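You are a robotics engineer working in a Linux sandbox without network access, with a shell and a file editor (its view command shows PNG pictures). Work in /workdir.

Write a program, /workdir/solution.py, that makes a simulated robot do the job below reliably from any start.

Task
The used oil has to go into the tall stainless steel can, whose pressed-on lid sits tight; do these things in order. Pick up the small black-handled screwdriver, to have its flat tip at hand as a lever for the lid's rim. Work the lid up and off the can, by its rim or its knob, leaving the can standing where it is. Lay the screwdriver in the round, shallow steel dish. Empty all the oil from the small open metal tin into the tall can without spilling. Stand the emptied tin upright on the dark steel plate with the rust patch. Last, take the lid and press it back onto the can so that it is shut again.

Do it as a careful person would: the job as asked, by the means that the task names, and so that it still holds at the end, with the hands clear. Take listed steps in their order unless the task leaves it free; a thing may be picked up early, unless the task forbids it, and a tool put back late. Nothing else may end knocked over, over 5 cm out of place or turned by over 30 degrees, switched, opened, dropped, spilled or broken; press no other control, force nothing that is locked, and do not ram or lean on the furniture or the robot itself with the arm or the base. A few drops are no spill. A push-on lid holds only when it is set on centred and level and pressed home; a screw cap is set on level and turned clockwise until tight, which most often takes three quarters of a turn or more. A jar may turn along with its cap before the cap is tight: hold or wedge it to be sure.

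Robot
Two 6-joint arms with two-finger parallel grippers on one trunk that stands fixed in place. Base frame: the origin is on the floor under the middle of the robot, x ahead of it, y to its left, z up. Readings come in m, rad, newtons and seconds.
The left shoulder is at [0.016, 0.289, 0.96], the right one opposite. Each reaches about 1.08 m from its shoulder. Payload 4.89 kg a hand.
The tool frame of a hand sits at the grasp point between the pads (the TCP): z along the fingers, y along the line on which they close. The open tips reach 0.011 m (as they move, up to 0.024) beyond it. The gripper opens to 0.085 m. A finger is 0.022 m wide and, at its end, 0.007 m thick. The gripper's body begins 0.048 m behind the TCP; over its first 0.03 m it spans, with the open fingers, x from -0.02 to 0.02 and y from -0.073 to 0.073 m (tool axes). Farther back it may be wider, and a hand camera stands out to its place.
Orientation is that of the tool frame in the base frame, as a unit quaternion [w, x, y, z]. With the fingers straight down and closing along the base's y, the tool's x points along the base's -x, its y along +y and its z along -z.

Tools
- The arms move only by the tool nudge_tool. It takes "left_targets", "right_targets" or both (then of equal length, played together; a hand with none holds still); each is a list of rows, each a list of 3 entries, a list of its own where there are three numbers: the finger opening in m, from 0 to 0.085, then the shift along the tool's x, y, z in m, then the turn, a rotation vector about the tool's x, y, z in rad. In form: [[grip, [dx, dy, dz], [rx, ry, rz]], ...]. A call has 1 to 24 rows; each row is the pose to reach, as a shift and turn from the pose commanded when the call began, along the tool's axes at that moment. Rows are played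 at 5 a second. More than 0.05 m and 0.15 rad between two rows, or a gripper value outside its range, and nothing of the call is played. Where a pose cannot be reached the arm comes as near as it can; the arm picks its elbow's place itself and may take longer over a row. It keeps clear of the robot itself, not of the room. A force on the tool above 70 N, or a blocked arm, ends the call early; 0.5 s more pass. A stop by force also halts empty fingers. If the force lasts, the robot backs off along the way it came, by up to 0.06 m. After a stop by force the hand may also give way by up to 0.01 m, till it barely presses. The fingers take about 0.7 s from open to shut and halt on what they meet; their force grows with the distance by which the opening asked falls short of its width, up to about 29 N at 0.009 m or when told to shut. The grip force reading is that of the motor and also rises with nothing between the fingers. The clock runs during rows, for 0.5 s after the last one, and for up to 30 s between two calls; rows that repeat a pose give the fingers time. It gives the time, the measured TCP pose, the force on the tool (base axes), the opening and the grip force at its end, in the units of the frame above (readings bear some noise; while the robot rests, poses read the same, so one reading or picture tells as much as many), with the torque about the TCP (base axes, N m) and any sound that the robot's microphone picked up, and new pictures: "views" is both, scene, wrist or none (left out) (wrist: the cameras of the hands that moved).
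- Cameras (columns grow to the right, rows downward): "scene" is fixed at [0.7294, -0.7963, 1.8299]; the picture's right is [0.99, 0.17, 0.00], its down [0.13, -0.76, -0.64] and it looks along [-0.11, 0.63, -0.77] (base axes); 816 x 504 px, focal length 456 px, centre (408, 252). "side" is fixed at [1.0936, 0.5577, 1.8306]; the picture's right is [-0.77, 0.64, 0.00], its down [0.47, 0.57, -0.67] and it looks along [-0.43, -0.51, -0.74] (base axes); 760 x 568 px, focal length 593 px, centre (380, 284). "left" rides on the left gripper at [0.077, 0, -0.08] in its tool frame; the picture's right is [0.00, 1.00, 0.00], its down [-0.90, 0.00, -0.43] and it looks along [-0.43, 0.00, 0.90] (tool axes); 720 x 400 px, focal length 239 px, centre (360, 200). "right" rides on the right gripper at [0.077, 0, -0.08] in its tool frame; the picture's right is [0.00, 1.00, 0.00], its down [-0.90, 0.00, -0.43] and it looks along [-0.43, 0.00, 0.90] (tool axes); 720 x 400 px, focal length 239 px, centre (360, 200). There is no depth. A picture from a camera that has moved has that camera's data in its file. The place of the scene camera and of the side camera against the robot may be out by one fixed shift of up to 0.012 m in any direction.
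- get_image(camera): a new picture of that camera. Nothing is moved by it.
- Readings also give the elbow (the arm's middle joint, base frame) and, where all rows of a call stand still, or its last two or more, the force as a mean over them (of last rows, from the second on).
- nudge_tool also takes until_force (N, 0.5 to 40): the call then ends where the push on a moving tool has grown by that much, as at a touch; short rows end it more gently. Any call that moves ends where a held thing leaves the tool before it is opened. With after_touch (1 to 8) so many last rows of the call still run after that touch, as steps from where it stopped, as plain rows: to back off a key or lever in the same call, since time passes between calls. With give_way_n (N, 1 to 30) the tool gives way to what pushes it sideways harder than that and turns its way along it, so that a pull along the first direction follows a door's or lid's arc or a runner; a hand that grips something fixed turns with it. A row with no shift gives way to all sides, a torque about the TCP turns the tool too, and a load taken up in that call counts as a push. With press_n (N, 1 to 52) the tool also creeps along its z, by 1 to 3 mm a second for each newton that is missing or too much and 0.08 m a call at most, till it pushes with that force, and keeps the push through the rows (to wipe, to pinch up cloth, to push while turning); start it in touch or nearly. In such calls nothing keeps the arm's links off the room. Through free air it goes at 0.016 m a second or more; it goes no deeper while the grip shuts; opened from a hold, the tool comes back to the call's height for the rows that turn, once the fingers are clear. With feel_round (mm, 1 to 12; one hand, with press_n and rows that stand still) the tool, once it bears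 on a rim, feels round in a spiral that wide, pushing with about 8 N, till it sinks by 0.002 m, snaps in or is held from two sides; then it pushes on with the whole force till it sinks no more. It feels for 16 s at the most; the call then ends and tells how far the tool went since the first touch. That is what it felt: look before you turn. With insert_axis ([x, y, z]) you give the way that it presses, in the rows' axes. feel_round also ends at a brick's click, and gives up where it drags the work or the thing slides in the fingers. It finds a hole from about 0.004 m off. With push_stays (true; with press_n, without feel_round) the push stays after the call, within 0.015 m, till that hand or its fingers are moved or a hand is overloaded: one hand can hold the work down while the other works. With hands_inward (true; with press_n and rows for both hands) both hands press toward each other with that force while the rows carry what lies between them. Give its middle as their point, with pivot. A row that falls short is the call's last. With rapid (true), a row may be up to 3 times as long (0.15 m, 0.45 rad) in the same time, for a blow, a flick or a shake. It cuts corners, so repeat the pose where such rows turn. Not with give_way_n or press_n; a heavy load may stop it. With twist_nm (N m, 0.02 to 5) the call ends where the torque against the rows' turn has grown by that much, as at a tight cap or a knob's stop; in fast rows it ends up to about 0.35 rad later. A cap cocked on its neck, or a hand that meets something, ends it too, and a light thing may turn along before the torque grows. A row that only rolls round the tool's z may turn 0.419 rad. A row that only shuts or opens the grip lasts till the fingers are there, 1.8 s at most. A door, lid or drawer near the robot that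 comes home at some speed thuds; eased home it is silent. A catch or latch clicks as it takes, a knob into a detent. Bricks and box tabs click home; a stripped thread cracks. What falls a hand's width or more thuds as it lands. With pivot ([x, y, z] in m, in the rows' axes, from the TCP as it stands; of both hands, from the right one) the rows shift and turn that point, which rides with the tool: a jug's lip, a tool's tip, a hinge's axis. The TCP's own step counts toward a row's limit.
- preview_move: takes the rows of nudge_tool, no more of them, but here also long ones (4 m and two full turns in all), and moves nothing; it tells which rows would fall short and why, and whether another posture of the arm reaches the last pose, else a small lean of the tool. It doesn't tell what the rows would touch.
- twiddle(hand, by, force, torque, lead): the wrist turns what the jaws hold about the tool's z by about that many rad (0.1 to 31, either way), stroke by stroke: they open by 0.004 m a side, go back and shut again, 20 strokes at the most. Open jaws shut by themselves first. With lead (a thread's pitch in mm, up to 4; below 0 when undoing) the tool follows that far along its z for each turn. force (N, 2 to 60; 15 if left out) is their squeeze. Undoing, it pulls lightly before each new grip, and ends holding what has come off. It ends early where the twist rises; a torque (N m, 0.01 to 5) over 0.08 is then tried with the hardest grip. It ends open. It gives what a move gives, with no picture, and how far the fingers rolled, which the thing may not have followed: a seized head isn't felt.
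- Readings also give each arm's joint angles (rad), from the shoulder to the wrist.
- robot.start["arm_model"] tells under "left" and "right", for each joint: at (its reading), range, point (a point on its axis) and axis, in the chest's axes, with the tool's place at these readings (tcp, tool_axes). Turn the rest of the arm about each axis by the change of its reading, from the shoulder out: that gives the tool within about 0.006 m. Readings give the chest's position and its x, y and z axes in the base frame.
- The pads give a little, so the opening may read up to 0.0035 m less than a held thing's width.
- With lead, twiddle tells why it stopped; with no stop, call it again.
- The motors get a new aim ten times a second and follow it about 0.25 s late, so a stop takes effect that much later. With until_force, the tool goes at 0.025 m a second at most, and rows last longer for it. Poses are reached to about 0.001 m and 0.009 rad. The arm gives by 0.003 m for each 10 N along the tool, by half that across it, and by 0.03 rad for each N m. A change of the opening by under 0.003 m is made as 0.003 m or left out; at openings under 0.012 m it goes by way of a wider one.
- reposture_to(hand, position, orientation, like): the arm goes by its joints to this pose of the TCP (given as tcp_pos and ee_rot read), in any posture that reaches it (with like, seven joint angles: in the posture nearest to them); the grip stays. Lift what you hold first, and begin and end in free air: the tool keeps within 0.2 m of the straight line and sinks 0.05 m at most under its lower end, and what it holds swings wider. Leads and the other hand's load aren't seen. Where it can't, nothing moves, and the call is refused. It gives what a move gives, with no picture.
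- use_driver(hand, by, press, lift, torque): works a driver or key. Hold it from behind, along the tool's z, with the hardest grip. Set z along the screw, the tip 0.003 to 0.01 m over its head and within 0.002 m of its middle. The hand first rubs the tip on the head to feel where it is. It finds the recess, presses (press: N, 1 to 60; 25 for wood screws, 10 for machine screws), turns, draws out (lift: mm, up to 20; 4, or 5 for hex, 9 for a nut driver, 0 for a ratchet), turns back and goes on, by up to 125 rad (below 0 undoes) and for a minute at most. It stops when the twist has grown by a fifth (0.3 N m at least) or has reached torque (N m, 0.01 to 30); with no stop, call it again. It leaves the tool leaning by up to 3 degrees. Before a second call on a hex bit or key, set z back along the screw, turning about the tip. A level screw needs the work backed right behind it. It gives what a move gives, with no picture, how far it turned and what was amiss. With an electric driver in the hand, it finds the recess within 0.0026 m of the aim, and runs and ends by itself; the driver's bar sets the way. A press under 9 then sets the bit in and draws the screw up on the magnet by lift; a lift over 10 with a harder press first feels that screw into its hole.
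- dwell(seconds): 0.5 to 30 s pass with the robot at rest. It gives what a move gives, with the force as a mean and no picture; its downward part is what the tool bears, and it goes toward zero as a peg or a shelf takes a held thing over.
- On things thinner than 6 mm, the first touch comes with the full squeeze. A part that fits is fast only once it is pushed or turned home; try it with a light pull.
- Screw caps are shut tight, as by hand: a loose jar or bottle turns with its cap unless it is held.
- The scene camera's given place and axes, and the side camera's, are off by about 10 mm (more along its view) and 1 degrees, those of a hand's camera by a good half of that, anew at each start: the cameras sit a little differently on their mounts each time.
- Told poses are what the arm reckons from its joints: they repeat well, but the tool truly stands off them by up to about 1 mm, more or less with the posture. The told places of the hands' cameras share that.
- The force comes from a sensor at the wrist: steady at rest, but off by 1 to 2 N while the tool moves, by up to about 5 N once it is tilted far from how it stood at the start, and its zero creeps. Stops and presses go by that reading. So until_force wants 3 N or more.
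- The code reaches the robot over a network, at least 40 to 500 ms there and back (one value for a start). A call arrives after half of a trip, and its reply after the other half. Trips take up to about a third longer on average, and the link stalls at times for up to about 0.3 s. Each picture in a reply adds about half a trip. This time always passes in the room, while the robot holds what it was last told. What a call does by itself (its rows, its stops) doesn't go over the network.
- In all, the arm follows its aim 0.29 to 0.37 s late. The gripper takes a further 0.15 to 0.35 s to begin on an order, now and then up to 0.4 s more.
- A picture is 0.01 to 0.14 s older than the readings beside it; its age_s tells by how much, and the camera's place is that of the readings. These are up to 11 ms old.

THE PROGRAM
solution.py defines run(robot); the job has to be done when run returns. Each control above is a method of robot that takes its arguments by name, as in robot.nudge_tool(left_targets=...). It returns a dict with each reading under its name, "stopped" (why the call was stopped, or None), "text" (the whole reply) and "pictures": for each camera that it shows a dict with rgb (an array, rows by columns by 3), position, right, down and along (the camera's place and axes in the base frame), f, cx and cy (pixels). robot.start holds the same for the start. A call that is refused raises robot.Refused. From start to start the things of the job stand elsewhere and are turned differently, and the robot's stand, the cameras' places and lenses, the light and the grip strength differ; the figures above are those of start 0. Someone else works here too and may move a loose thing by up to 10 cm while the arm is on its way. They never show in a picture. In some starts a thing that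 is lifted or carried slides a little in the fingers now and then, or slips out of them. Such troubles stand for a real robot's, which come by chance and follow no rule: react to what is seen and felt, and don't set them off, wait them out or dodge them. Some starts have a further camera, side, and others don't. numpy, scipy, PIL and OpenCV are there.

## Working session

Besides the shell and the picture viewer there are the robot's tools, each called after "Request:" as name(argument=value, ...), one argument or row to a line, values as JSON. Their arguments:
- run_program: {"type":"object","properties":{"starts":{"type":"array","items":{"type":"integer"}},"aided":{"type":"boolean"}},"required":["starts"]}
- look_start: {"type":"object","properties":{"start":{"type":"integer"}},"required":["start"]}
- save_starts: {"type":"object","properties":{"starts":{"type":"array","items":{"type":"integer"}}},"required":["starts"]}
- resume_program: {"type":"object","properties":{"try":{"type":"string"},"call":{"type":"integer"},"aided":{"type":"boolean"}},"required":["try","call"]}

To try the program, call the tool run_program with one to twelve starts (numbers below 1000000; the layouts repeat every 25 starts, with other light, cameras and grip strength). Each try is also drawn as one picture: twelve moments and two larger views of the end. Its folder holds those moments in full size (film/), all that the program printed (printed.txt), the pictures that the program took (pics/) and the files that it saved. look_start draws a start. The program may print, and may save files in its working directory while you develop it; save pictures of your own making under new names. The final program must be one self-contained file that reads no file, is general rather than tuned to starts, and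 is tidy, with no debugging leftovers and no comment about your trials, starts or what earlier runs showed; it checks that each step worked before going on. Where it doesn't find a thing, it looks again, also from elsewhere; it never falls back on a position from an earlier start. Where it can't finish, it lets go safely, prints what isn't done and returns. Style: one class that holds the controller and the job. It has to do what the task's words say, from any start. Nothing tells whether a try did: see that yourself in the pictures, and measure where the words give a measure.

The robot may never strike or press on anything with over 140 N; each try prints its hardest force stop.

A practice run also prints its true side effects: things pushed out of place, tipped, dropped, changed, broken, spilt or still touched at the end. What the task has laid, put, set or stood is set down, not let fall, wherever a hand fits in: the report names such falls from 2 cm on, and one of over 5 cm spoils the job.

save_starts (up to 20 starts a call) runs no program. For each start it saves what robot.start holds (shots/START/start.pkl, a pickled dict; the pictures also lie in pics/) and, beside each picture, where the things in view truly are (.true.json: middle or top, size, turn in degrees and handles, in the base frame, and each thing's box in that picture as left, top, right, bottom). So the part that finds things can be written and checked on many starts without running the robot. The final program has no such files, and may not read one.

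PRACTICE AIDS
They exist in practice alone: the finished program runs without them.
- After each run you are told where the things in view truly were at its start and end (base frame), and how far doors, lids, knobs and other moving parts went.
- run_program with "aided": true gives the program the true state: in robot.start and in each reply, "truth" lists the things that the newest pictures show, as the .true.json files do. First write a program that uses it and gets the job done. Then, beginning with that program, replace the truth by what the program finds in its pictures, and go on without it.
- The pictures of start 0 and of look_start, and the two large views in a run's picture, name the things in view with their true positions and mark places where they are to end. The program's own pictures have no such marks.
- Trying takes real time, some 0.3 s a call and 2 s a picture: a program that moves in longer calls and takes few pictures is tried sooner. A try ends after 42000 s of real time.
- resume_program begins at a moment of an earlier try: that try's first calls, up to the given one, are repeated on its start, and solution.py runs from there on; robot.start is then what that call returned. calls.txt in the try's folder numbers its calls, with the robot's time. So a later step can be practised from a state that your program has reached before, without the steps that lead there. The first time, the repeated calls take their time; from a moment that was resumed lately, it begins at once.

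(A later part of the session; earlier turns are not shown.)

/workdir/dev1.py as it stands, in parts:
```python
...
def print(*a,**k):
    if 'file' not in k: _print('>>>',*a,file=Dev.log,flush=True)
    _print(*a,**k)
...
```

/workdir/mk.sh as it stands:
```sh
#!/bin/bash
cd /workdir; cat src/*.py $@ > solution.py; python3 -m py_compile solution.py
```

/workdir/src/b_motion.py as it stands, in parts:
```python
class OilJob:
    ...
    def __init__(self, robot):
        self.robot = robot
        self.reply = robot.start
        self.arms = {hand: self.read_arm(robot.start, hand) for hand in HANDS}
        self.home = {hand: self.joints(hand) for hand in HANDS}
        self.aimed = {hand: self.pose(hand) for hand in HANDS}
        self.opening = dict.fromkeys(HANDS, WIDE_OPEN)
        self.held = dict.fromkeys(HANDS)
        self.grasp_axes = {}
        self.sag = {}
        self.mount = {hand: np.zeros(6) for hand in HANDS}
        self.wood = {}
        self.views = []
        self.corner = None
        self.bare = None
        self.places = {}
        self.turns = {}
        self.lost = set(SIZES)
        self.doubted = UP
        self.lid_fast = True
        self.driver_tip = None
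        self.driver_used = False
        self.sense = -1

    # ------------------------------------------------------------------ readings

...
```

Request:
run_program(
  starts=[101,102,103,104,105,106,107,108,109,110,111,112],
)

```text
start 101: the program crashed; ended at 0 s after 0 calls; force stops 0; side effects: none; picture: runs/050_start101/film.png
truly, at the start (base frame, m): small screwdriver middle [0.633, -0.141, 0.886], turned -12.0 degrees; stainless rag can middle [0.689, 0.021, 0.971], turned 3.0 degrees; steel parts dish middle [0.799, -0.501, 0.901], turned 0.0 degrees; open oil tin middle [0.579, 0.173, 0.901], turned 166.0 degrees; rusty steel plate middle [0.599, 0.387, 0.885], turned -73.0 degrees; rag can lid middle [0.689, 0.021, 1.064], turned 3.0 degrees
truly, at the end (base frame, m): small screwdriver middle [0.633, -0.141, 0.886], turned -12.0 degrees; stainless rag can middle [0.689, 0.021, 0.971], turned 3.0 degrees; steel parts dish middle [0.799, -0.501, 0.901], turned 0.0 degrees; open oil tin middle [0.579, 0.173, 0.901], turned 166.0 degrees; rusty steel plate middle [0.599, 0.387, 0.885], turned -73.0 degrees; rag can lid middle [0.689, 0.021, 1.064], turned 3.0 degrees
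Traceback (most recent call last):
  File "solution.py", line 1140, in run
    OilJob(robot).work()
    ~~~~~~~~~~~~~~~~~~^^
  File "solution.py", line 1127, in work
    while steps and self.failures < 5:
                    ^^^^^^^^^^^^^
AttributeError: 'OilJob' object has no attribute 'failures'

start 102: the program crashed; ended at 0 s after 0 calls; force stops 0; side effects: none; picture: runs/050_start102/film.png
truly, at the start (base frame, m): small screwdriver middle [0.764, -0.205, 0.886], turned 144.0 degrees; stainless rag can middle [0.804, 0.1, 0.971], turned -8.0 degrees; steel parts dish middle [0.749, -0.534, 0.901], turned -166.0 degrees; open oil tin middle [0.727, 0.278, 0.901], turned -26.0 degrees; rusty steel plate middle [0.817, 0.539, 0.885], turned 74.0 degrees; rag can lid middle [0.804, 0.1, 1.064], turned -8.0 degrees
truly, at the end (base frame, m): small screwdriver middle [0.764, -0.205, 0.886], turned 144.0 degrees; stainless rag can middle [0.804, 0.1, 0.971], turned -8.0 degrees; steel parts dish middle [0.749, -0.534, 0.901], turned -166.0 degrees; open oil tin middle [0.727, 0.278, 0.901], turned -26.0 degrees; rusty steel plate middle [0.817, 0.539, 0.885], turned 74.0 degrees; rag can lid middle [0.804, 0.1, 1.064], turned -8.0 degrees
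Traceback (most recent call last):
  File "solution.py", line 1140, in run
    OilJob(robot).work()
    ~~~~~~~~~~~~~~~~~~^^
  File "solution.py", line 1127, in work
    while steps and self.failures < 5:
                    ^^^^^^^^^^^^^
AttributeError: 'OilJob' object has no attribute 'failures'

start 103: the program crashed; ended at 0 s after 0 calls; force stops 0; side effects: none; picture: runs/050_start103/film.png
truly, at the start (base frame, m): small screwdriver middle [0.61, -0.34, 0.886], turned 40.0 degrees; stainless rag can middle [0.71, 0.01, 0.971], turned -106.0 degrees; steel parts dish middle [0.621, -0.497, 0.901], turned -121.0 degrees; open oil tin middle [0.621, 0.227, 0.901], turned 53.0 degrees; rusty steel plate middle [0.683, 0.39, 0.885], turned 27.0 degrees; rag can lid middle [0.71, 0.01, 1.064], turned -106.0 degrees
truly, at the end (base frame, m): small screwdriver middle [0.61, -0.34, 0.886], turned 40.0 degrees; stainless rag can middle [0.71, 0.01, 0.971], turned -106.0 degrees; steel parts dish middle [0.621, -0.497, 0.901], turned -121.0 degrees; open oil tin middle [0.621, 0.227, 0.901], turned 53.0 degrees; rusty steel plate middle [0.683, 0.39, 0.885], turned 27.0 degrees; rag can lid middle [0.71, 0.01, 1.064], turned -106.0 degrees
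Traceback (most recent call last):
  File "solution.py", line 1140, in run
    OilJob(robot).work()
    ~~~~~~~~~~~~~~~~~~^^
  File "solution.py", line 1127, in work
    while steps and self.failures < 5:
                    ^^^^^^^^^^^^^
AttributeError: 'OilJob' object has no attribute 'failures'

start 104: the program crashed; ended at 0 s after 0 calls; force stops 0; side effects: none; picture: runs/050_start104/film.png
truly, at the start (base frame, m): small screwdriver middle [0.664, -0.06, 0.886], turned -173.0 degrees; stainless rag can middle [0.706, 0.235, 0.971], turned -139.0 degrees; steel parts dish middle [0.699, -0.345, 0.901], turned 125.0 degrees; open oil tin middle [0.617, 0.039, 0.901], turned 22.0 degrees; rusty steel plate middle [0.651, 0.422, 0.885], turned -146.0 degrees; rag can lid middle [0.706, 0.235, 1.064], turned -139.0 degrees
truly, at the end (base frame, m): small screwdriver middle [0.664, -0.06, 0.886], turned -173.0 degrees; stainless rag can middle [0.706, 0.235, 0.971], turned -139.0 degrees; steel parts dish middle [0.699, -0.345, 0.901], turned 125.0 degrees; open oil tin middle [0.617, 0.039, 0.901], turned 22.0 degrees; rusty steel plate middle [0.651, 0.422, 0.885], turned -146.0 degrees; rag can lid middle [0.706, 0.235, 1.064], turned -139.0 degrees
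Traceback (most recent call last):
  File "solution.py", line 1140, in run
    OilJob(robot).work()
    ~~~~~~~~~~~~~~~~~~^^
  File "solution.py", line 1127, in work
    while steps and self.failures < 5:
                    ^^^^^^^^^^^^^
AttributeError: 'OilJob' object has no attribute 'failures'

start 105: the program crashed; ended at 0 s after 0 calls; force stops 0; side effects: none; picture: runs/050_start105/film.png
truly, at the start (base frame, m): small screwdriver middle [0.578, -0.289, 0.886], turned -85.0 degrees; stainless rag can middle [0.649, -0.092, 0.971], turned 47.0 degrees; steel parts dish middle [0.686, -0.28, 0.901], turned 81.0 degrees; open oil tin middle [0.674, 0.133, 0.901], turned 49.0 degrees; rusty steel plate middle [0.624, 0.413, 0.885], turned 42.0 degrees; rag can lid middle [0.649, -0.092, 1.064], turned 47.0 degrees
truly, at the end (base frame, m): small screwdriver middle [0.578, -0.289, 0.886], turned -85.0 degrees; stainless rag can middle [0.649, -0.092, 0.971], turned 47.0 degrees; steel parts dish middle [0.686, -0.28, 0.901], turned 81.0 degrees; open oil tin middle [0.674, 0.133, 0.901], turned 49.0 degrees; rusty steel plate middle [0.624, 0.413, 0.885], turned 42.0 degrees; rag can lid middle [0.649, -0.092, 1.064], turned 47.0 degrees
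Traceback (most recent call last):
  File "solution.py", line 1140, in run
    OilJob(robot).work()
    ~~~~~~~~~~~~~~~~~~^^
  File "solution.py", line 1127, in work
    while steps and self.failures < 5:
                    ^^^^^^^^^^^^^
AttributeError: 'OilJob' object has no attribute 'failures'

start 106: the program crashed; ended at 0 s after 0 calls; force stops 0; side effects: none; picture: runs/050_start106/film.png
truly, at the start (base frame, m): small screwdriver middle [0.642, -0.138, 0.886], turned 151.0 degrees; stainless rag can middle [0.733, 0.11, 0.971], turned -11.0 degrees; steel parts dish middle [0.765, -0.448, 0.901], turned 25.0 degrees; open oil tin middle [0.694, 0.376, 0.901], turned 27.0 degrees; rusty steel plate middle [0.657, 0.56, 0.885], turned 87.0 degrees; rag can lid middle [0.733, 0.11, 1.064], turned -11.0 degrees
truly, at the end (base frame, m): small screwdriver middle [0.642, -0.138, 0.886], turned 151.0 degrees; stainless rag can middle [0.733, 0.11, 0.971], turned -11.0 degrees; steel parts dish middle [0.765, -0.448, 0.901], turned 25.0 degrees; open oil tin middle [0.694, 0.376, 0.901], turned 27.0 degrees; rusty steel plate middle [0.657, 0.56, 0.885], turned 87.0 degrees; rag can lid middle [0.733, 0.11, 1.064], turned -11.0 degrees
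Traceback (most recent call last):
  File "solution.py", line 1140, in run
    OilJob(robot).work()
    ~~~~~~~~~~~~~~~~~~^^
  File "solution.py", line 1127, in work
    while steps and self.failures < 5:
                    ^^^^^^^^^^^^^
AttributeError: 'OilJob' object has no attribute 'failures'

start 107: the program crashed; ended at 0 s after 0 calls; force stops 0; side effects: none; picture: runs/050_start107/film.png
truly, at the start (base frame, m): small screwdriver middle [0.68, -0.138, 0.886], turned 20.0 degrees; stainless rag can middle [0.743, -0.019, 0.971], turned -138.0 degrees; steel parts dish middle [0.702, -0.391, 0.901], turned 45.0 degrees; open oil tin middle [0.758, 0.187, 0.901], turned -89.0 degrees; rusty steel plate middle [0.711, 0.383, 0.885], turned 172.0 degrees; rag can lid middle [0.743, -0.019, 1.064], turned -138.0 degrees
truly, at the end (base frame, m): small screwdriver middle [0.68, -0.138, 0.886], turned 20.0 degrees; stainless rag can middle [0.743, -0.019, 0.971], turned -138.0 degrees; steel parts dish middle [0.702, -0.391, 0.901], turned 45.0 degrees; open oil tin middle [0.758, 0.187, 0.901], turned -89.0 degrees; rusty steel plate middle [0.711, 0.383, 0.885], turned 172.0 degrees; rag can lid middle [0.743, -0.019, 1.064], turned -138.0 degrees
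Traceback (most recent call last):
  File "solution.py", line 1140, in run
    OilJob(robot).work()
    ~~~~~~~~~~~~~~~~~~^^
  File "solution.py", line 1127, in work
    while steps and self.failures < 5:
                    ^^^^^^^^^^^^^
AttributeError: 'OilJob' object has no attribute 'failures'

start 108: the program crashed; ended at 0 s after 0 calls; force stops 0; side effects: none; picture: runs/050_start108/film.png
truly, at the start (base frame, m): small screwdriver middle [0.658, -0.043, 0.886], turned 125.0 degrees; stainless rag can middle [0.794, 0.124, 0.971], turned 20.0 degrees; steel parts dish middle [0.651, -0.238, 0.901], turned 152.0 degrees; open oil tin middle [0.605, 0.04, 0.901], turned -1.0 degrees; rusty steel plate middle [0.7, 0.447, 0.885], turned 45.0 degrees; rag can lid middle [0.794, 0.124, 1.064], turned 20.0 degrees
truly, at the end (base frame, m): small screwdriver middle [0.658, -0.043, 0.886], turned 125.0 degrees; stainless rag can middle [0.794, 0.124, 0.971], turned 20.0 degrees; steel parts dish middle [0.651, -0.238, 0.901], turned 152.0 degrees; open oil tin middle [0.605, 0.04, 0.901], turned -1.0 degrees; rusty steel plate middle [0.7, 0.447, 0.885], turned 45.0 degrees; rag can lid middle [0.794, 0.124, 1.064], turned 20.0 degrees
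Traceback (most recent call last):
  File "solution.py", line 1140, in run
    OilJob(robot).work()
    ~~~~~~~~~~~~~~~~~~^^
  File "solution.py", line 1127, in work
    while steps and self.failures < 5:
                    ^^^^^^^^^^^^^
AttributeError: 'OilJob' object has no attribute 'failures'

start 109: the program crashed; ended at 0 s after 0 calls; force stops 0; side effects: none; picture: runs/050_start109/film.png
truly, at the start (base frame, m): small screwdriver middle [0.742, -0.104, 0.886], turned -16.0 degrees; stainless rag can middle [0.799, 0.018, 0.971], turned 170.0 degrees; steel parts dish middle [0.779, -0.432, 0.901], turned -120.0 degrees; open oil tin middle [0.733, 0.192, 0.901], turned -17.0 degrees; rusty steel plate middle [0.754, 0.52, 0.885], turned -66.0 degrees; rag can lid middle [0.799, 0.018, 1.064], turned 170.0 degrees
truly, at the end (base frame, m): small screwdriver middle [0.742, -0.104, 0.886], turned -16.0 degrees; stainless rag can middle [0.799, 0.018, 0.971], turned 170.0 degrees; steel parts dish middle [0.779, -0.432, 0.901], turned -120.0 degrees; open oil tin middle [0.733, 0.192, 0.901], turned -17.0 degrees; rusty steel plate middle [0.754, 0.52, 0.885], turned -66.0 degrees; rag can lid middle [0.799, 0.018, 1.064], turned 170.0 degrees
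Traceback (most recent call last):
  File "solution.py", line 1140, in run
    OilJob(robot).work()
    ~~~~~~~~~~~~~~~~~~^^
  File "solution.py", line 1127, in work
    while steps and self.failures < 5:
                    ^^^^^^^^^^^^^
AttributeError: 'OilJob' object has no attribute 'failures'

start 110: the program crashed; ended at 0 s after 0 calls; force stops 0; side effects: none; picture: runs/050_start110/film.png
truly, at the start (base frame, m): small screwdriver middle [0.74, -0.075, 0.886], turned 57.0 degrees; stainless rag can middle [0.796, 0.16, 0.971], turned 10.0 degrees; steel parts dish middle [0.73, -0.347, 0.901], turned 80.0 degrees; open oil tin middle [0.644, 0.247, 0.901], turned 32.0 degrees; rusty steel plate middle [0.815, 0.513, 0.885], turned -74.0 degrees; rag can lid middle [0.796, 0.16, 1.064], turned 10.0 degrees
truly, at the end (base frame, m): small screwdriver middle [0.74, -0.075, 0.886], turned 57.0 degrees; stainless rag can middle [0.796, 0.16, 0.971], turned 10.0 degrees; steel parts dish middle [0.73, -0.347, 0.901], turned 80.0 degrees; open oil tin middle [0.644, 0.247, 0.901], turned 32.0 degrees; rusty steel plate middle [0.815, 0.513, 0.885], turned -74.0 degrees; rag can lid middle [0.796, 0.16, 1.064], turned 10.0 degrees
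Traceback (most recent call last):
  File "solution.py", line 1140, in run
    OilJob(robot).work()
    ~~~~~~~~~~~~~~~~~~^^
  File "solution.py", line 1127, in work
    while steps and self.failures < 5:
                    ^^^^^^^^^^^^^
AttributeError: 'OilJob' object has no attribute 'failures'

start 111: the program crashed; ended at 0 s after 0 calls; force stops 0; side effects: none; picture: runs/050_start111/film.png
truly, at the start (base frame, m): small screwdriver middle [0.701, -0.187, 0.886], turned -60.0 degrees; stainless rag can middle [0.736, -0.017, 0.971], turned 35.0 degrees; steel parts dish middle [0.744, -0.345, 0.901], turned 11.0 degrees; open oil tin middle [0.696, 0.154, 0.901], turned 155.0 degrees; rusty steel plate middle [0.749, 0.507, 0.885], turned -95.0 degrees; rag can lid middle [0.736, -0.017, 1.064], turned 35.0 degrees
truly, at the end (base frame, m): small screwdriver middle [0.701, -0.187, 0.886], turned -60.0 degrees; stainless rag can middle [0.736, -0.017, 0.971], turned 35.0 degrees; steel parts dish middle [0.744, -0.345, 0.901], turned 11.0 degrees; open oil tin middle [0.696, 0.154, 0.901], turned 155.0 degrees; rusty steel plate middle [0.749, 0.507, 0.885], turned -95.0 degrees; rag can lid middle [0.736, -0.017, 1.064], turned 35.0 degrees
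Traceback (most recent call last):
  File "solution.py", line 1140, in run
    OilJob(robot).work()
    ~~~~~~~~~~~~~~~~~~^^
  File "solution.py", line 1127, in work
    while steps and self.failures < 5:
                    ^^^^^^^^^^^^^
AttributeError: 'OilJob' object has no attribute 'failures'

start 112: the program crashed; ended at 0 s after 0 calls; force stops 0; side effects: none; picture: runs/050_start112/film.png
truly, at the start (base frame, m): small screwdriver middle [0.695, -0.218, 0.886], turned -162.0 degrees; stainless rag can middle [0.79, -0.003, 0.971], turned -72.0 degrees; steel parts dish middle [0.759, -0.519, 0.901], turned -48.0 degrees; open oil tin middle [0.709, 0.207, 0.901], turned -169.0 degrees; rusty steel plate middle [0.687, 0.549, 0.885], turned 20.0 degrees; rag can lid middle [0.79, -0.003, 1.064], turned -72.0 degrees
truly, at the end (base frame, m): small screwdriver middle [0.695, -0.218, 0.886], turned -162.0 degrees; stainless rag can middle [0.79, -0.003, 0.971], turned -72.0 degrees; steel parts dish middle [0.759, -0.519, 0.901], turned -48.0 degrees; open oil tin middle [0.709, 0.207, 0.901], turned -169.0 degrees; rusty steel plate middle [0.687, 0.549, 0.885], turned 20.0 degrees; rag can lid middle [0.79, -0.003, 1.064], turned -72.0 degrees
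Traceback (most recent call last):
  File "solution.py", line 1140, in run
    OilJob(robot).work()
    ~~~~~~~~~~~~~~~~~~^^
  File "solution.py", line 1127, in work
    while steps and self.failures < 5:
                    ^^^^^^^^^^^^^
AttributeError: 'OilJob' object has no attribute 'failures'
```

```bash
cd /workdir; python3 - <<'E'
p='src/b_motion.py'; s=open(p).read()
assert s.count("        self.sense = -1\n")==1
open(p,'w').write(s.replace("        self.sense = -1\n","        self.sense = -1\n        self.failures = 0\n"))
E
cat > lint.py <<'E'
import ast,builtins,symtable
src=open('/workdir/solution.py').read(); t=ast.parse(src)
c=[n for n in t.body if isinstance(n,ast.ClassDef)][0]
meth={f.name for f in c.body if isinstance(f,ast.FunctionDef)}
init=[f for f in c.body if getattr(f,'name','')=='__init__'][0]
attrs=lambda n,k:{a.attr for a in ast.walk(n) if isinstance(a,ast.Attribute) and getattr(a.value,'id','')=='self' and isinstance(a.ctx,k)}
used=attrs(c,ast.Load); print('undefined attrs',used-meth-attrs(init,ast.Store)); print('unused',(meth|attrs(init,ast.Store))-used-{'__init__','work'})
top=symtable.symtable(src,'s','exec'); g={s.get_name() for s in top.get_symbols() if s.is_assigned() or s.is_imported() or s.is_namespace()}
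ref=set()
def walk(x):
    for s in x.get_symbols():
        if s.is_referenced() and (x is top or s.is_global()): ref.add(s.get_name())
    for k in x.get_children(): walk(k)
walk(top); print('undefined names',ref-g-set(dir(builtins))); print('unused globals',g-ref-{'run'})
print('long lines',[i+1 for i,l in enumerate(src.split('\n')) if len(l)>120])
E
./mk.sh; python3 lint.py; cp solution.py final_051.py
```

```text
undefined attrs set()
unused set()
undefined names set()
unused globals set()
long lines []
```

Request:
run_program(
  starts=[113],
)

```text
start 113: the program ran to its end; ended at 314 s after 154 calls; force stops 0; side effects: none; picture: runs/051_start113/film.png
truly, at the start (base frame, m): small screwdriver middle [0.698, -0.159, 0.886], turned -95.0 degrees; stainless rag can middle [0.774, -0.01, 0.971], turned -78.0 degrees; steel parts dish middle [0.693, -0.343, 0.901], turned -156.0 degrees; open oil tin middle [0.647, 0.195, 0.901], turned 64.0 degrees; rusty steel plate middle [0.703, 0.503, 0.885], turned 49.0 degrees; rag can lid middle [0.774, -0.01, 1.064], turned -78.0 degrees
truly, at the end (base frame, m): small screwdriver middle [0.694, -0.344, 0.9], turned -173.0 degrees; stainless rag can middle [0.776, -0.013, 0.971], turned -77.0 degrees; steel parts dish middle [0.693, -0.343, 0.901], turned -156.0 degrees; open oil tin middle [0.7, 0.501, 0.911], turned 91.0 degrees; rusty steel plate middle [0.703, 0.503, 0.885], turned 49.0 degrees; rag can lid middle [0.776, -0.013, 1.064], turned -104.0 degrees; aluminium workpiece middle [0.58, -0.715, 1.023], turned -90.0 degrees; vice jaw middle [0.568, -0.713, 0.955], slid to -0.0004 (shut -0.036, open 0.07); vice handle middle [0.474, -0.712, 0.933], turned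 to -39.4 degrees (shut 0.0, open 360.0); vice tommy bar middle [0.471, -0.67, 0.882], slid to -0.0 (shut 0.0, open 0.132)
truly, parts that move: vice jaw slides from -36 (shut) to 70 (open) mm: -0.4 at the start, -0.4 to -0.4 on the way, -0.4 at the end; vice handle turns from 0 (shut) to 360 (open) degrees: -39.4 at the start, -39.4 to -39.4 on the way, -39.4 at the end; vice tommy bar slides from 0 (shut) to 132 (open) mm: -0 at the start, -0 to -0 on the way, -0 at the end; lamp lower arm turns from -10 (shut) to 14 (open) degrees: -0 at the start, -0 to -0 on the way, -0 at the end
The job is done.
```

View /workdir/runs/051_start113/film.png

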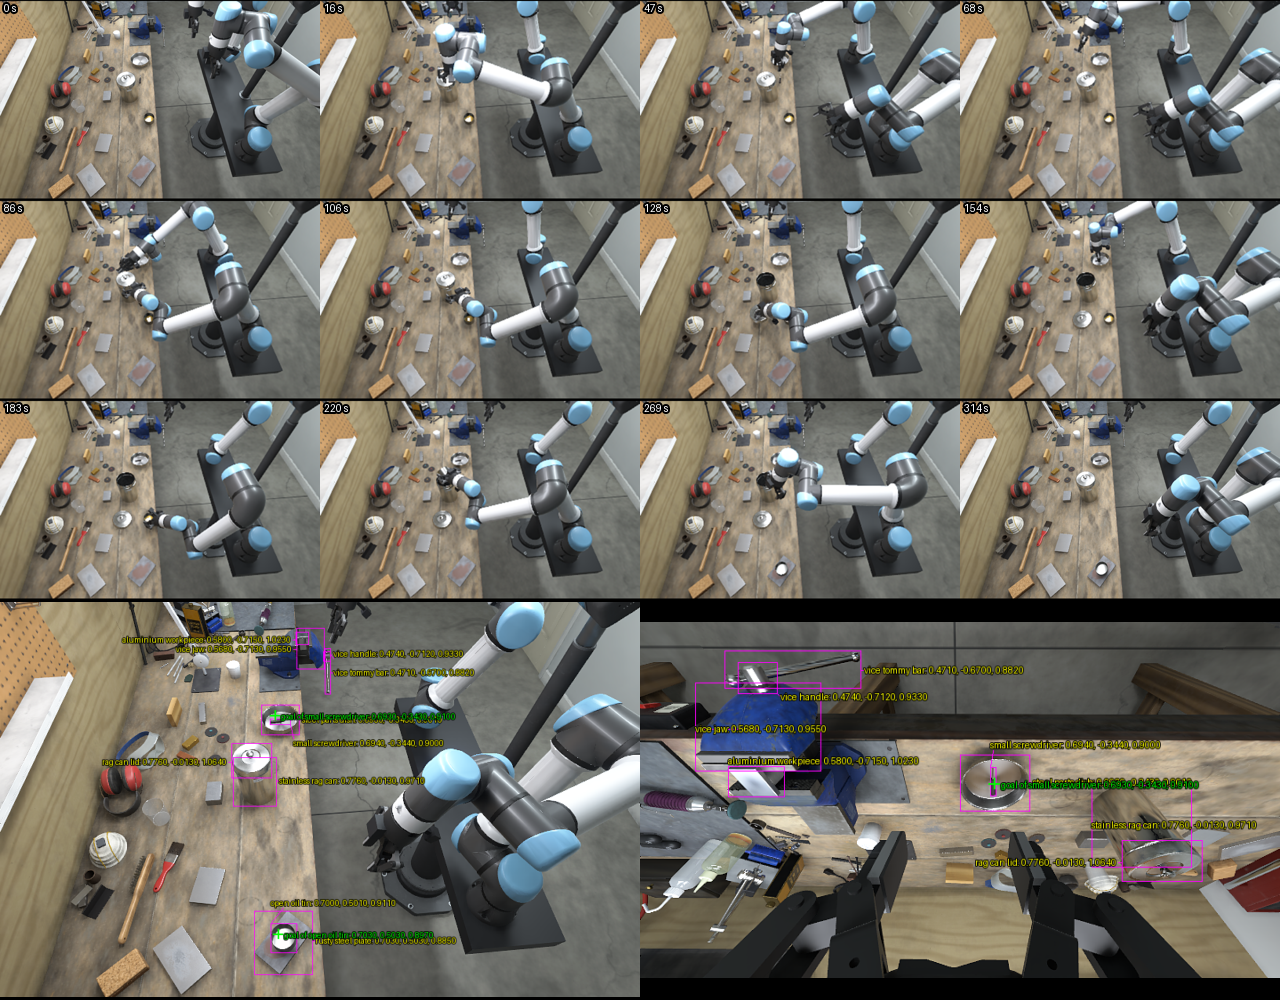

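Request:
run_program(
  starts=[114,115,116,117,118,119,120,121,122,123,124,125],
)

```text
start 114: the program ran to its end; ended at 347 s after 167 calls; force stops 0; side effects: none; picture: runs/052_start114/film.png
truly, at the start (base frame, m): small screwdriver middle [0.719, -0.207, 0.886], turned 97.0 degrees; stainless rag can middle [0.884, 0.038, 0.971], turned 175.0 degrees; steel parts dish middle [0.757, -0.433, 0.901], turned 139.0 degrees; open oil tin middle [0.72, 0.074, 0.901], turned 96.0 degrees; rusty steel plate middle [0.811, 0.405, 0.885], turned -41.0 degrees; rag can lid middle [0.884, 0.038, 1.064], turned 175.0 degrees
truly, at the end (base frame, m): small screwdriver middle [0.754, -0.433, 0.9], turned -1.0 degrees; stainless rag can middle [0.886, 0.037, 0.971], turned 175.0 degrees; steel parts dish middle [0.757, -0.433, 0.901], turned 139.0 degrees; open oil tin middle [0.803, 0.411, 0.911], turned 135.0 degrees; rusty steel plate middle [0.811, 0.405, 0.885], turned -41.0 degrees; rag can lid middle [0.886, 0.037, 1.064], turned 171.0 degrees
truly, parts that move: vice jaw slides from -36 (shut) to 70 (open) mm: -0.4 at the start, -0.4 to -0.4 on the way, -0.4 at the end; lamp lower arm turns from -10 (shut) to 14 (open) degrees: -0 at the start, -0 to -0 on the way, -0 at the end
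Trouble with pouring the oil: the tin slipped out of the left hand.
The job is done.

start 115: the program ran to its end; ended at 319 s after 156 calls; force stops 0; side effects: none; picture: runs/052_start115/film.png
truly, at the start (base frame, m): small screwdriver middle [0.741, -0.317, 0.886], turned -142.0 degrees; stainless rag can middle [0.779, -0.039, 0.971], turned 138.0 degrees; steel parts dish middle [0.725, -0.534, 0.901], turned 114.0 degrees; open oil tin middle [0.647, 0.178, 0.901], turned 96.0 degrees; rusty steel plate middle [0.768, 0.328, 0.885], turned 22.0 degrees; rag can lid middle [0.779, -0.039, 1.064], turned 138.0 degrees
truly, at the end (base frame, m): small screwdriver middle [0.726, -0.533, 0.9], turned -10.0 degrees; stainless rag can middle [0.783, -0.041, 0.971], turned 138.0 degrees; steel parts dish middle [0.725, -0.534, 0.901], turned 114.0 degrees; open oil tin middle [0.769, 0.329, 0.911], turned 111.0 degrees; rusty steel plate middle [0.768, 0.328, 0.885], turned 22.0 degrees; rag can lid middle [0.783, -0.041, 1.064], turned 137.0 degrees
truly, parts that move: vice jaw slides from -36 (shut) to 70 (open) mm: -0.4 at the start, -0.4 to -0.4 on the way, -0.4 at the end; lamp lower arm turns from -10 (shut) to 14 (open) degrees: -0 at the start, -0 to -0 on the way, -0 at the end; vice tommy bar slides from 0 (shut) to 132 (open) mm: -0 at the start, -0 to -0 on the way, -0 at the end; vice handle turns from 0 (shut) to 360 (open) degrees: -39.4 at the start, -39.4 to -39.4 on the way, -39.4 at the end
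The job is done.

start 116: the program ran to its end; ended at 606 s after 354 calls; force stops 0; side effects: none; picture: runs/052_start116/film.png
truly, at the start (base frame, m): small screwdriver middle [0.684, -0.093, 0.886], turned 40.0 degrees; stainless rag can middle [0.72, 0.07, 0.971], turned 97.0 degrees; steel parts dish middle [0.728, -0.388, 0.901], turned -32.0 degrees; open oil tin middle [0.587, 0.318, 0.901], turned 152.0 degrees; rusty steel plate middle [0.609, 0.523, 0.885], turned 51.0 degrees; rag can lid middle [0.72, 0.07, 1.064], turned 97.0 degrees
truly, at the end (base frame, m): small screwdriver middle [0.73, -0.388, 0.9], turned 3.0 degrees; stainless rag can middle [0.721, 0.067, 0.971], turned 98.0 degrees; steel parts dish middle [0.728, -0.388, 0.901], turned -32.0 degrees; open oil tin middle [0.601, 0.524, 0.911], turned 170.0 degrees; rusty steel plate middle [0.609, 0.523, 0.885], turned 51.0 degrees; rag can lid middle [0.623, -0.199, 0.902], turned 87.0 degrees; aluminium workpiece middle [0.53, -0.765, 1.023], turned -90.0 degrees; vice jaw middle [0.518, -0.763, 0.955], slid to -0.0004 (shut -0.036, open 0.07)
truly, parts that move: lamp lower arm turns from -10 (shut) to 14 (open) degrees: -0 at the start, -0 to -0 on the way, -0 at the end; vice jaw slides from -36 (shut) to 70 (open) mm: -0.4 at the start, -0.4 to -0.4 on the way, -0.4 at the end; vice handle turns from 0 (shut) to 360 (open) degrees: -39.4 at the start, -39.4 to -39.4 on the way, -39.4 at the end
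Trouble with shutting the can: the lid did not go home.
Trouble with shutting the can: the lid did not go home.
Trouble with shutting the can: the lid did not go home.
Trouble with shutting the can: the lid did not come to rest where it should.
Trouble with shutting the can: the lid slipped out of the left hand.
Not done: shutting the can.

start 117: the program ran to its end; ended at 316 s after 154 calls; force stops 0; side effects: none; picture: runs/052_start117/film.png
truly, at the start (base frame, m): small screwdriver middle [0.718, -0.194, 0.886], turned -35.0 degrees; stainless rag can middle [0.768, -0.029, 0.971], turned -2.0 degrees; steel parts dish middle [0.718, -0.378, 0.901], turned -38.0 degrees; open oil tin middle [0.593, 0.006, 0.901], turned 120.0 degrees; rusty steel plate middle [0.672, 0.283, 0.885], turned -121.0 degrees; rag can lid middle [0.768, -0.029, 1.064], turned -2.0 degrees
truly, at the end (base frame, m): small screwdriver middle [0.718, -0.378, 0.9], turned 4.0 degrees; stainless rag can middle [0.77, -0.03, 0.971], turned -1.0 degrees; steel parts dish middle [0.718, -0.378, 0.901], turned -38.0 degrees; open oil tin middle [0.671, 0.284, 0.911], turned 146.0 degrees; rusty steel plate middle [0.672, 0.283, 0.885], turned -121.0 degrees; rag can lid middle [0.77, -0.03, 1.064], turned -2.0 degrees; aluminium workpiece middle [0.53, -0.765, 1.023], turned -90.0 degrees; vice jaw middle [0.518, -0.762, 0.955], slid to -0.0004 (shut -0.036, open 0.07); vice handle middle [0.424, -0.762, 0.933], turned to -39.4 degrees (shut 0.0, open 360.0)
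truly, parts that move: vice jaw slides from -36 (shut) to 70 (open) mm: -0.4 at the start, -0.4 to -0.4 on the way, -0.4 at the end; lamp lower arm turns from -10 (shut) to 14 (open) degrees: -0 at the start, -0 to -0 on the way, -0 at the end; vice handle turns from 0 (shut) to 360 (open) degrees: -39.4 at the start, -39.4 to -39.4 on the way, -39.4 at the end
The job is done.

start 118: the program ran to its end; ended at 366 s after 155 calls; force stops 0; side effects: none; picture: runs/052_start118/film.png
truly, at the start (base frame, m): small screwdriver middle [0.727, -0.24, 0.886], turned -60.0 degrees; stainless rag can middle [0.759, 0.044, 0.971], turned -136.0 degrees; steel parts dish middle [0.693, -0.472, 0.901], turned 91.0 degrees; open oil tin middle [0.612, 0.069, 0.901], turned -157.0 degrees; rusty steel plate middle [0.701, 0.337, 0.885], turned 8.0 degrees; rag can lid middle [0.759, 0.044, 1.064], turned -136.0 degrees
truly, at the end (base frame, m): small screwdriver middle [0.694, -0.473, 0.9], turned -5.0 degrees; stainless rag can middle [0.757, 0.042, 0.971], turned -137.0 degrees; steel parts dish middle [0.693, -0.472, 0.901], turned 91.0 degrees; open oil tin middle [0.699, 0.337, 0.911], turned -131.0 degrees; rusty steel plate middle [0.701, 0.337, 0.885], turned 8.0 degrees; rag can lid middle [0.757, 0.042, 1.064], turned -136.0 degrees; aluminium workpiece middle [0.53, -0.815, 1.023], turned -90.0 degrees
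truly, parts that move: vice jaw slides from -36 (shut) to 70 (open) mm: -0.4 at the start, -0.4 to -0.4 on the way, -0.4 at the end; lamp lower arm turns from -10 (shut) to 14 (open) degrees: -0 at the start, -0 to -0 on the way, -0 at the end
The job is done.

start 119: the program ran to its end; ended at 335 s after 154 calls; force stops 0; side effects: none; picture: runs/052_start119/film.png
truly, at the start (base frame, m): small screwdriver middle [0.701, -0.125, 0.886], turned -35.0 degrees; stainless rag can middle [0.751, 0.034, 0.971], turned 84.0 degrees; steel parts dish middle [0.776, -0.362, 0.901], turned 78.0 degrees; open oil tin middle [0.817, 0.271, 0.901], turned -15.0 degrees; rusty steel plate middle [0.731, 0.574, 0.885], turned 77.0 degrees; rag can lid middle [0.751, 0.034, 1.064], turned 84.0 degrees
truly, at the end (base frame, m): small screwdriver middle [0.777, -0.362, 0.9], turned 5.0 degrees; stainless rag can middle [0.754, 0.031, 0.971], turned 86.0 degrees; steel parts dish middle [0.776, -0.362, 0.901], turned 78.0 degrees; open oil tin middle [0.73, 0.575, 0.911], turned 48.0 degrees; rusty steel plate middle [0.731, 0.574, 0.885], turned 77.0 degrees; rag can lid middle [0.754, 0.031, 1.064], turned 83.0 degrees; aluminium workpiece middle [0.58, -0.715, 1.023], turned -90.0 degrees; vice jaw middle [0.568, -0.712, 0.955], slid to -0.0004 (shut -0.036, open 0.07); vice handle middle [0.474, -0.712, 0.933], turned to -39.4 degrees (shut 0.0, open 360.0); vice tommy bar middle [0.471, -0.67, 0.882], slid to -0.0 (shut 0.0, open 0.132)
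truly, parts that move: vice jaw slides from -36 (shut) to 70 (open) mm: -0.4 at the start, -0.4 to -0.4 on the way, -0.4 at the end; vice handle turns from 0 (shut) to 360 (open) degrees: -39.4 at the start, -39.4 to -39.4 on the way, -39.4 at the end; vice tommy bar slides from 0 (shut) to 132 (open) mm: -0 at the start, -0 to -0 on the way, -0 at the end; lamp lower arm turns from -10 (shut) to 14 (open) degrees: -0 at the start, -0 to -0 on the way, -0 at the end
The job is done.

start 120: the program ran to its end; ended at 204 s after 97 calls; force stops 0; side effects: none; picture: runs/052_start120/film.png
truly, at the start (base frame, m): small screwdriver middle [0.701, -0.106, 0.886], turned -29.0 degrees; stainless rag can middle [0.775, 0.071, 0.971], turned 65.0 degrees; steel parts dish middle [0.773, -0.248, 0.901], turned -26.0 degrees; open oil tin middle [0.748, 0.211, 0.901], turned 70.0 degrees; rusty steel plate middle [0.783, 0.361, 0.885], turned 84.0 degrees; rag can lid middle [0.775, 0.071, 1.064], turned 65.0 degrees
truly, at the end (base frame, m): small screwdriver middle [0.793, -0.006, 0.886], turned -28.0 degrees; stainless rag can middle [0.775, 0.074, 0.971], turned 65.0 degrees; steel parts dish middle [0.773, -0.248, 0.901], turned -26.0 degrees; open oil tin middle [0.748, 0.211, 0.901], turned 70.0 degrees; rusty steel plate middle [0.783, 0.361, 0.885], turned 84.0 degrees; rag can lid middle [0.775, 0.074, 1.064], turned 65.0 degrees; aluminium workpiece middle [0.58, -0.715, 1.023], turned -90.0 degrees; vice jaw middle [0.568, -0.713, 0.955], slid to -0.0004 (shut -0.036, open 0.07); vice handle middle [0.474, -0.712, 0.933], turned to -39.4 degrees (shut 0.0, open 360.0); vice tommy bar middle [0.471, -0.67, 0.882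], slid to -0.0 (shut 0.0, open 0.132)
truly, parts that move: vice jaw slides from -36 (shut) to 70 (open) mm: -0.4 at the start, -0.4 to -0.4 on the way, -0.4 at the end; vice handle turns from 0 (shut) to 360 (open) degrees: -39.4 at the start, -39.4 to -39.4 on the way, -39.4 at the end; vice tommy bar slides from 0 (shut) to 132 (open) mm: -0 at the start, -0 to -0 on the way, -0 at the end
Trouble with picking up the screwdriver: the fingers missed the screwdriver.
Trouble with picking up the screwdriver: the screwdriver slipped out of the right hand.
Trouble with picking up the screwdriver: there is no safe way to tip the screwdriver over.
Trouble with picking up the screwdriver: stopped in row 2 (right hand): the held thing left the tool; the commanded pose is now the measured one.
Trouble with picking up the screwdriver: there is no safe way to tip the screwdriver over.
Not done: picking up the screwdriver, taking the lid off, laying the screwdriver in the dish, pouring the oil, standing the tin on the plate, shutting the can.

start 121: the program ran to its end; ended at 380 s after 186 calls; force stops 0; side effects: none; picture: runs/052_start121/film.png
truly, at the start (base frame, m): small screwdriver middle [0.73, -0.107, 0.886], turned 168.0 degrees; stainless rag can middle [0.81, 0.115, 0.971], turned 100.0 degrees; steel parts dish middle [0.817, -0.452, 0.901], turned 104.0 degrees; open oil tin middle [0.715, 0.241, 0.901], turned -66.0 degrees; rusty steel plate middle [0.843, 0.368, 0.885], turned -71.0 degrees; rag can lid middle [0.81, 0.115, 1.064], turned 100.0 degrees
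truly, at the end (base frame, m): small screwdriver middle [0.815, -0.452, 0.9], turned -3.0 degrees; stainless rag can middle [0.811, 0.113, 0.971], turned 101.0 degrees; steel parts dish middle [0.817, -0.452, 0.901], turned 104.0 degrees; open oil tin middle [0.84, 0.371, 0.911], turned -50.0 degrees; rusty steel plate middle [0.843, 0.368, 0.885], turned -71.0 degrees; rag can lid middle [0.811, 0.113, 1.064], turned 100.0 degrees; aluminium workpiece middle [0.63, -0.715, 1.023], turned -90.0 degrees; vice handle middle [0.524, -0.713, 0.933], turned to -39.4 degrees (shut 0.0, open 360.0); vice jaw middle [0.618, -0.713, 0.955], slid to -0.0004 (shut -0.036, open 0.07); vice tommy bar middle [0.521, -0.67, 0.882], slid to -0.0 (shut 0.0, open 0.132)
truly, parts that move: vice jaw slides from -36 (shut) to 70 (open) mm: -0.4 at the start, -0.4 to -0.4 on the way, -0.4 at the end; vice handle turns from 0 (shut) to 360 (open) degrees: -39.4 at the start, -39.4 to -39.4 on the way, -39.4 at the end; vice tommy bar slides from 0 (shut) to 132 (open) mm: -0 at the start, -0 to -0 on the way, -0 at the end; lamp lower arm turns from -10 (shut) to 14 (open) degrees: -0 at the start, -0 to -0 on the way, -0 at the end
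Trouble with taking the lid off: the screwdriver slipped out of the right hand.
The job is done.

start 122: the program ran to its end; ended at 358 s after 168 calls; force stops 0; side effects: none; picture: runs/052_start122/film.png
truly, at the start (base frame, m): small screwdriver middle [0.699, -0.319, 0.886], turned 138.0 degrees; stainless rag can middle [0.816, -0.134, 0.971], turned 76.0 degrees; steel parts dish middle [0.713, -0.461, 0.901], turned 84.0 degrees; open oil tin middle [0.633, 0.1, 0.901], turned -111.0 degrees; rusty steel plate middle [0.77, 0.338, 0.885], turned 170.0 degrees; rag can lid middle [0.816, -0.134, 1.064], turned 76.0 degrees
truly, at the end (base frame, m): small screwdriver middle [0.712, -0.462, 0.9], turned -4.0 degrees; stainless rag can middle [0.819, -0.136, 0.971], turned 76.0 degrees; steel parts dish middle [0.713, -0.461, 0.901], turned 84.0 degrees; open oil tin middle [0.771, 0.338, 0.911], turned -88.0 degrees; rusty steel plate middle [0.77, 0.338, 0.885], turned 170.0 degrees; rag can lid middle [0.819, -0.136, 1.064], turned 50.0 degrees; aluminium workpiece middle [0.58, -0.765, 1.023], turned -90.0 degrees; vice jaw middle [0.568, -0.763, 0.955], slid to -0.0004 (shut -0.036, open 0.07); vice handle middle [0.474, -0.762, 0.933], turned to -39.4 degrees (shut 0.0, open 360.0)
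truly, parts that move: vice jaw slides from -36 (shut) to 70 (open) mm: -0.4 at the start, -0.4 to -0.4 on the way, -0.4 at the end; vice handle turns from 0 (shut) to 360 (open) degrees: -39.4 at the start, -39.4 to -39.4 on the way, -39.4 at the end; lamp lower arm turns from -10 (shut) to 14 (open) degrees: -0 at the start, -0 to -0 on the way, -0 at the end; vice tommy bar slides from 0 (shut) to 132 (open) mm: -0 at the start, -0 to -0 on the way, -0 at the end
Trouble with picking up the screwdriver: the fingers missed the screwdriver.
The job is done.

start 123: the program ran to its end; ended at 163 s after 84 calls; force stops 0; side effects: small driver on the floor; picture: runs/052_start123/film.png
truly, at the start (base frame, m): small screwdriver middle [0.634, -0.241, 0.886], turned -31.0 degrees; stainless rag can middle [0.791, -0.005, 0.971], turned 83.0 degrees; steel parts dish middle [0.808, -0.503, 0.901], turned 132.0 degrees; open oil tin middle [0.642, 0.067, 0.901], turned -153.0 degrees; rusty steel plate middle [0.739, 0.32, 0.885], turned -160.0 degrees; rag can lid middle [0.791, -0.005, 1.064], turned 83.0 degrees
truly, at the end (base frame, m): small screwdriver middle [0.736, -0.195, 0.007], turned 2.0 degrees; stainless rag can middle [0.791, -0.005, 0.971], turned 83.0 degrees; steel parts dish middle [0.808, -0.503, 0.901], turned 132.0 degrees; open oil tin middle [0.642, 0.067, 0.901], turned -153.0 degrees; rusty steel plate middle [0.739, 0.32, 0.885], turned -160.0 degrees; rag can lid middle [0.791, -0.005, 1.064], turned 83.0 degrees; aluminium workpiece middle [0.58, -0.765, 1.023], turned -90.0 degrees; vice jaw middle [0.568, -0.763, 0.955], slid to -0.0004 (shut -0.036, open 0.07); vice handle middle [0.474,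 -0.762, 0.933], turned to -39.4 degrees (shut 0.0, open 360.0)
truly, parts that move: vice jaw slides from -36 (shut) to 70 (open) mm: -0.4 at the start, -0.4 to -0.4 on the way, -0.4 at the end; vice handle turns from 0 (shut) to 360 (open) degrees: -39.4 at the start, -39.4 to -39.4 on the way, -39.4 at the end
Trouble with taking the lid off: the screwdriver slipped out of the right hand.
Trouble with taking the lid off: the screwdriver is not to be seen.
Trouble with taking the lid off: there is no safe way to look at the screwdriver.
Trouble with taking the lid off: there is no safe way to look at the screwdriver.
Trouble with taking the lid off: there is no safe way to look at the screwdriver.
Not done: taking the lid off, laying the screwdriver in the dish, pouring the oil, standing the tin on the plate, shutting the can.

start 124: the program ran to its end; ended at 328 s after 153 calls; force stops 0; side effects: none; picture: runs/052_start124/film.png
truly, at the start (base frame, m): small screwdriver middle [0.648, -0.086, 0.886], turned 116.0 degrees; stainless rag can middle [0.804, 0.091, 0.971], turned 78.0 degrees; steel parts dish middle [0.62, -0.516, 0.901], turned 86.0 degrees; open oil tin middle [0.602, 0.088, 0.901], turned 156.0 degrees; rusty steel plate middle [0.604, 0.451, 0.885], turned 57.0 degrees; rag can lid middle [0.804, 0.091, 1.064], turned 78.0 degrees
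truly, at the end (base frame, m): small screwdriver middle [0.621, -0.517, 0.9], turned -10.0 degrees; stainless rag can middle [0.807, 0.09, 0.971], turned 80.0 degrees; steel parts dish middle [0.62, -0.516, 0.901], turned 86.0 degrees; open oil tin middle [0.603, 0.451, 0.911], turned -169.0 degrees; rusty steel plate middle [0.604, 0.451, 0.885], turned 57.0 degrees; rag can lid middle [0.807, 0.09, 1.064], turned 81.0 degrees; aluminium workpiece middle [0.53, -0.765, 1.023], turned -90.0 degrees; vice jaw middle [0.518, -0.762, 0.955], slid to -0.0004 (shut -0.036, open 0.07)
truly, parts that move: lamp lower arm turns from -10 (shut) to 14 (open) degrees: -0 at the start, -0 to -0 on the way, -0 at the end; vice jaw slides from -36 (shut) to 70 (open) mm: -0.4 at the start, -0.4 to -0.4 on the way, -0.4 at the end; vice handle turns from 0 (shut) to 360 (open) degrees: -39.4 at the start, -39.4 to -39.4 on the way, -39.4 at the end; vice tommy bar slides from 0 (shut) to 132 (open) mm: -0 at the start, -0 to -0 on the way, -0 at the end
The job is done.

start 125: the program ran to its end; ended at 362 s after 153 calls; force stops 0; side effects: none; picture: runs/052_start125/film.png
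truly, at the start (base frame, m): small screwdriver middle [0.696, -0.101, 0.886], turned 99.0 degrees; stainless rag can middle [0.851, 0.011, 0.971], turned 83.0 degrees; steel parts dish middle [0.757, -0.436, 0.901], turned -166.0 degrees; open oil tin middle [0.725, 0.203, 0.901], turned -106.0 degrees; rusty steel plate middle [0.752, 0.38, 0.885], turned 12.0 degrees; rag can lid middle [0.851, 0.011, 1.064], turned 83.0 degrees
truly, at the end (base frame, m): small screwdriver middle [0.758, -0.435, 0.9], turned -1.0 degrees; stainless rag can middle [0.855, 0.007, 0.971], turned 83.0 degrees; steel parts dish middle [0.757, -0.436, 0.901], turned -166.0 degrees; open oil tin middle [0.751, 0.381, 0.911], turned -94.0 degrees; rusty steel plate middle [0.752, 0.38, 0.885], turned 12.0 degrees; rag can lid middle [0.855, 0.007, 1.064], turned 82.0 degrees; aluminium workpiece middle [0.63, -0.715, 1.023], turned -90.0 degrees; vice handle middle [0.524, -0.712, 0.933], turned to -39.4 degrees (shut 0.0, open 360.0); vice jaw middle [0.618, -0.712, 0.955], slid to -0.0004 (shut -0.036, open 0.07); vice tommy bar middle [0.521, -0.67, 0.882], slid to -0.0 (shut 0.0, open 0.132)
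truly, parts that move: vice jaw slides from -36 (shut) to 70 (open) mm: -0.4 at the start, -0.4 to -0.4 on the way, -0.4 at the end; vice handle turns from 0 (shut) to 360 (open) degrees: -39.4 at the start, -39.4 to -39.4 on the way, -39.4 at the end; vice tommy bar slides from 0 (shut) to 132 (open) mm: -0 at the start, -0 to -0 on the way, -0 at the end; lamp lower arm turns from -10 (shut) to 14 (open) degrees: -0 at the start, -0 to -0 on the way, -0 at the end
The job is done.
```

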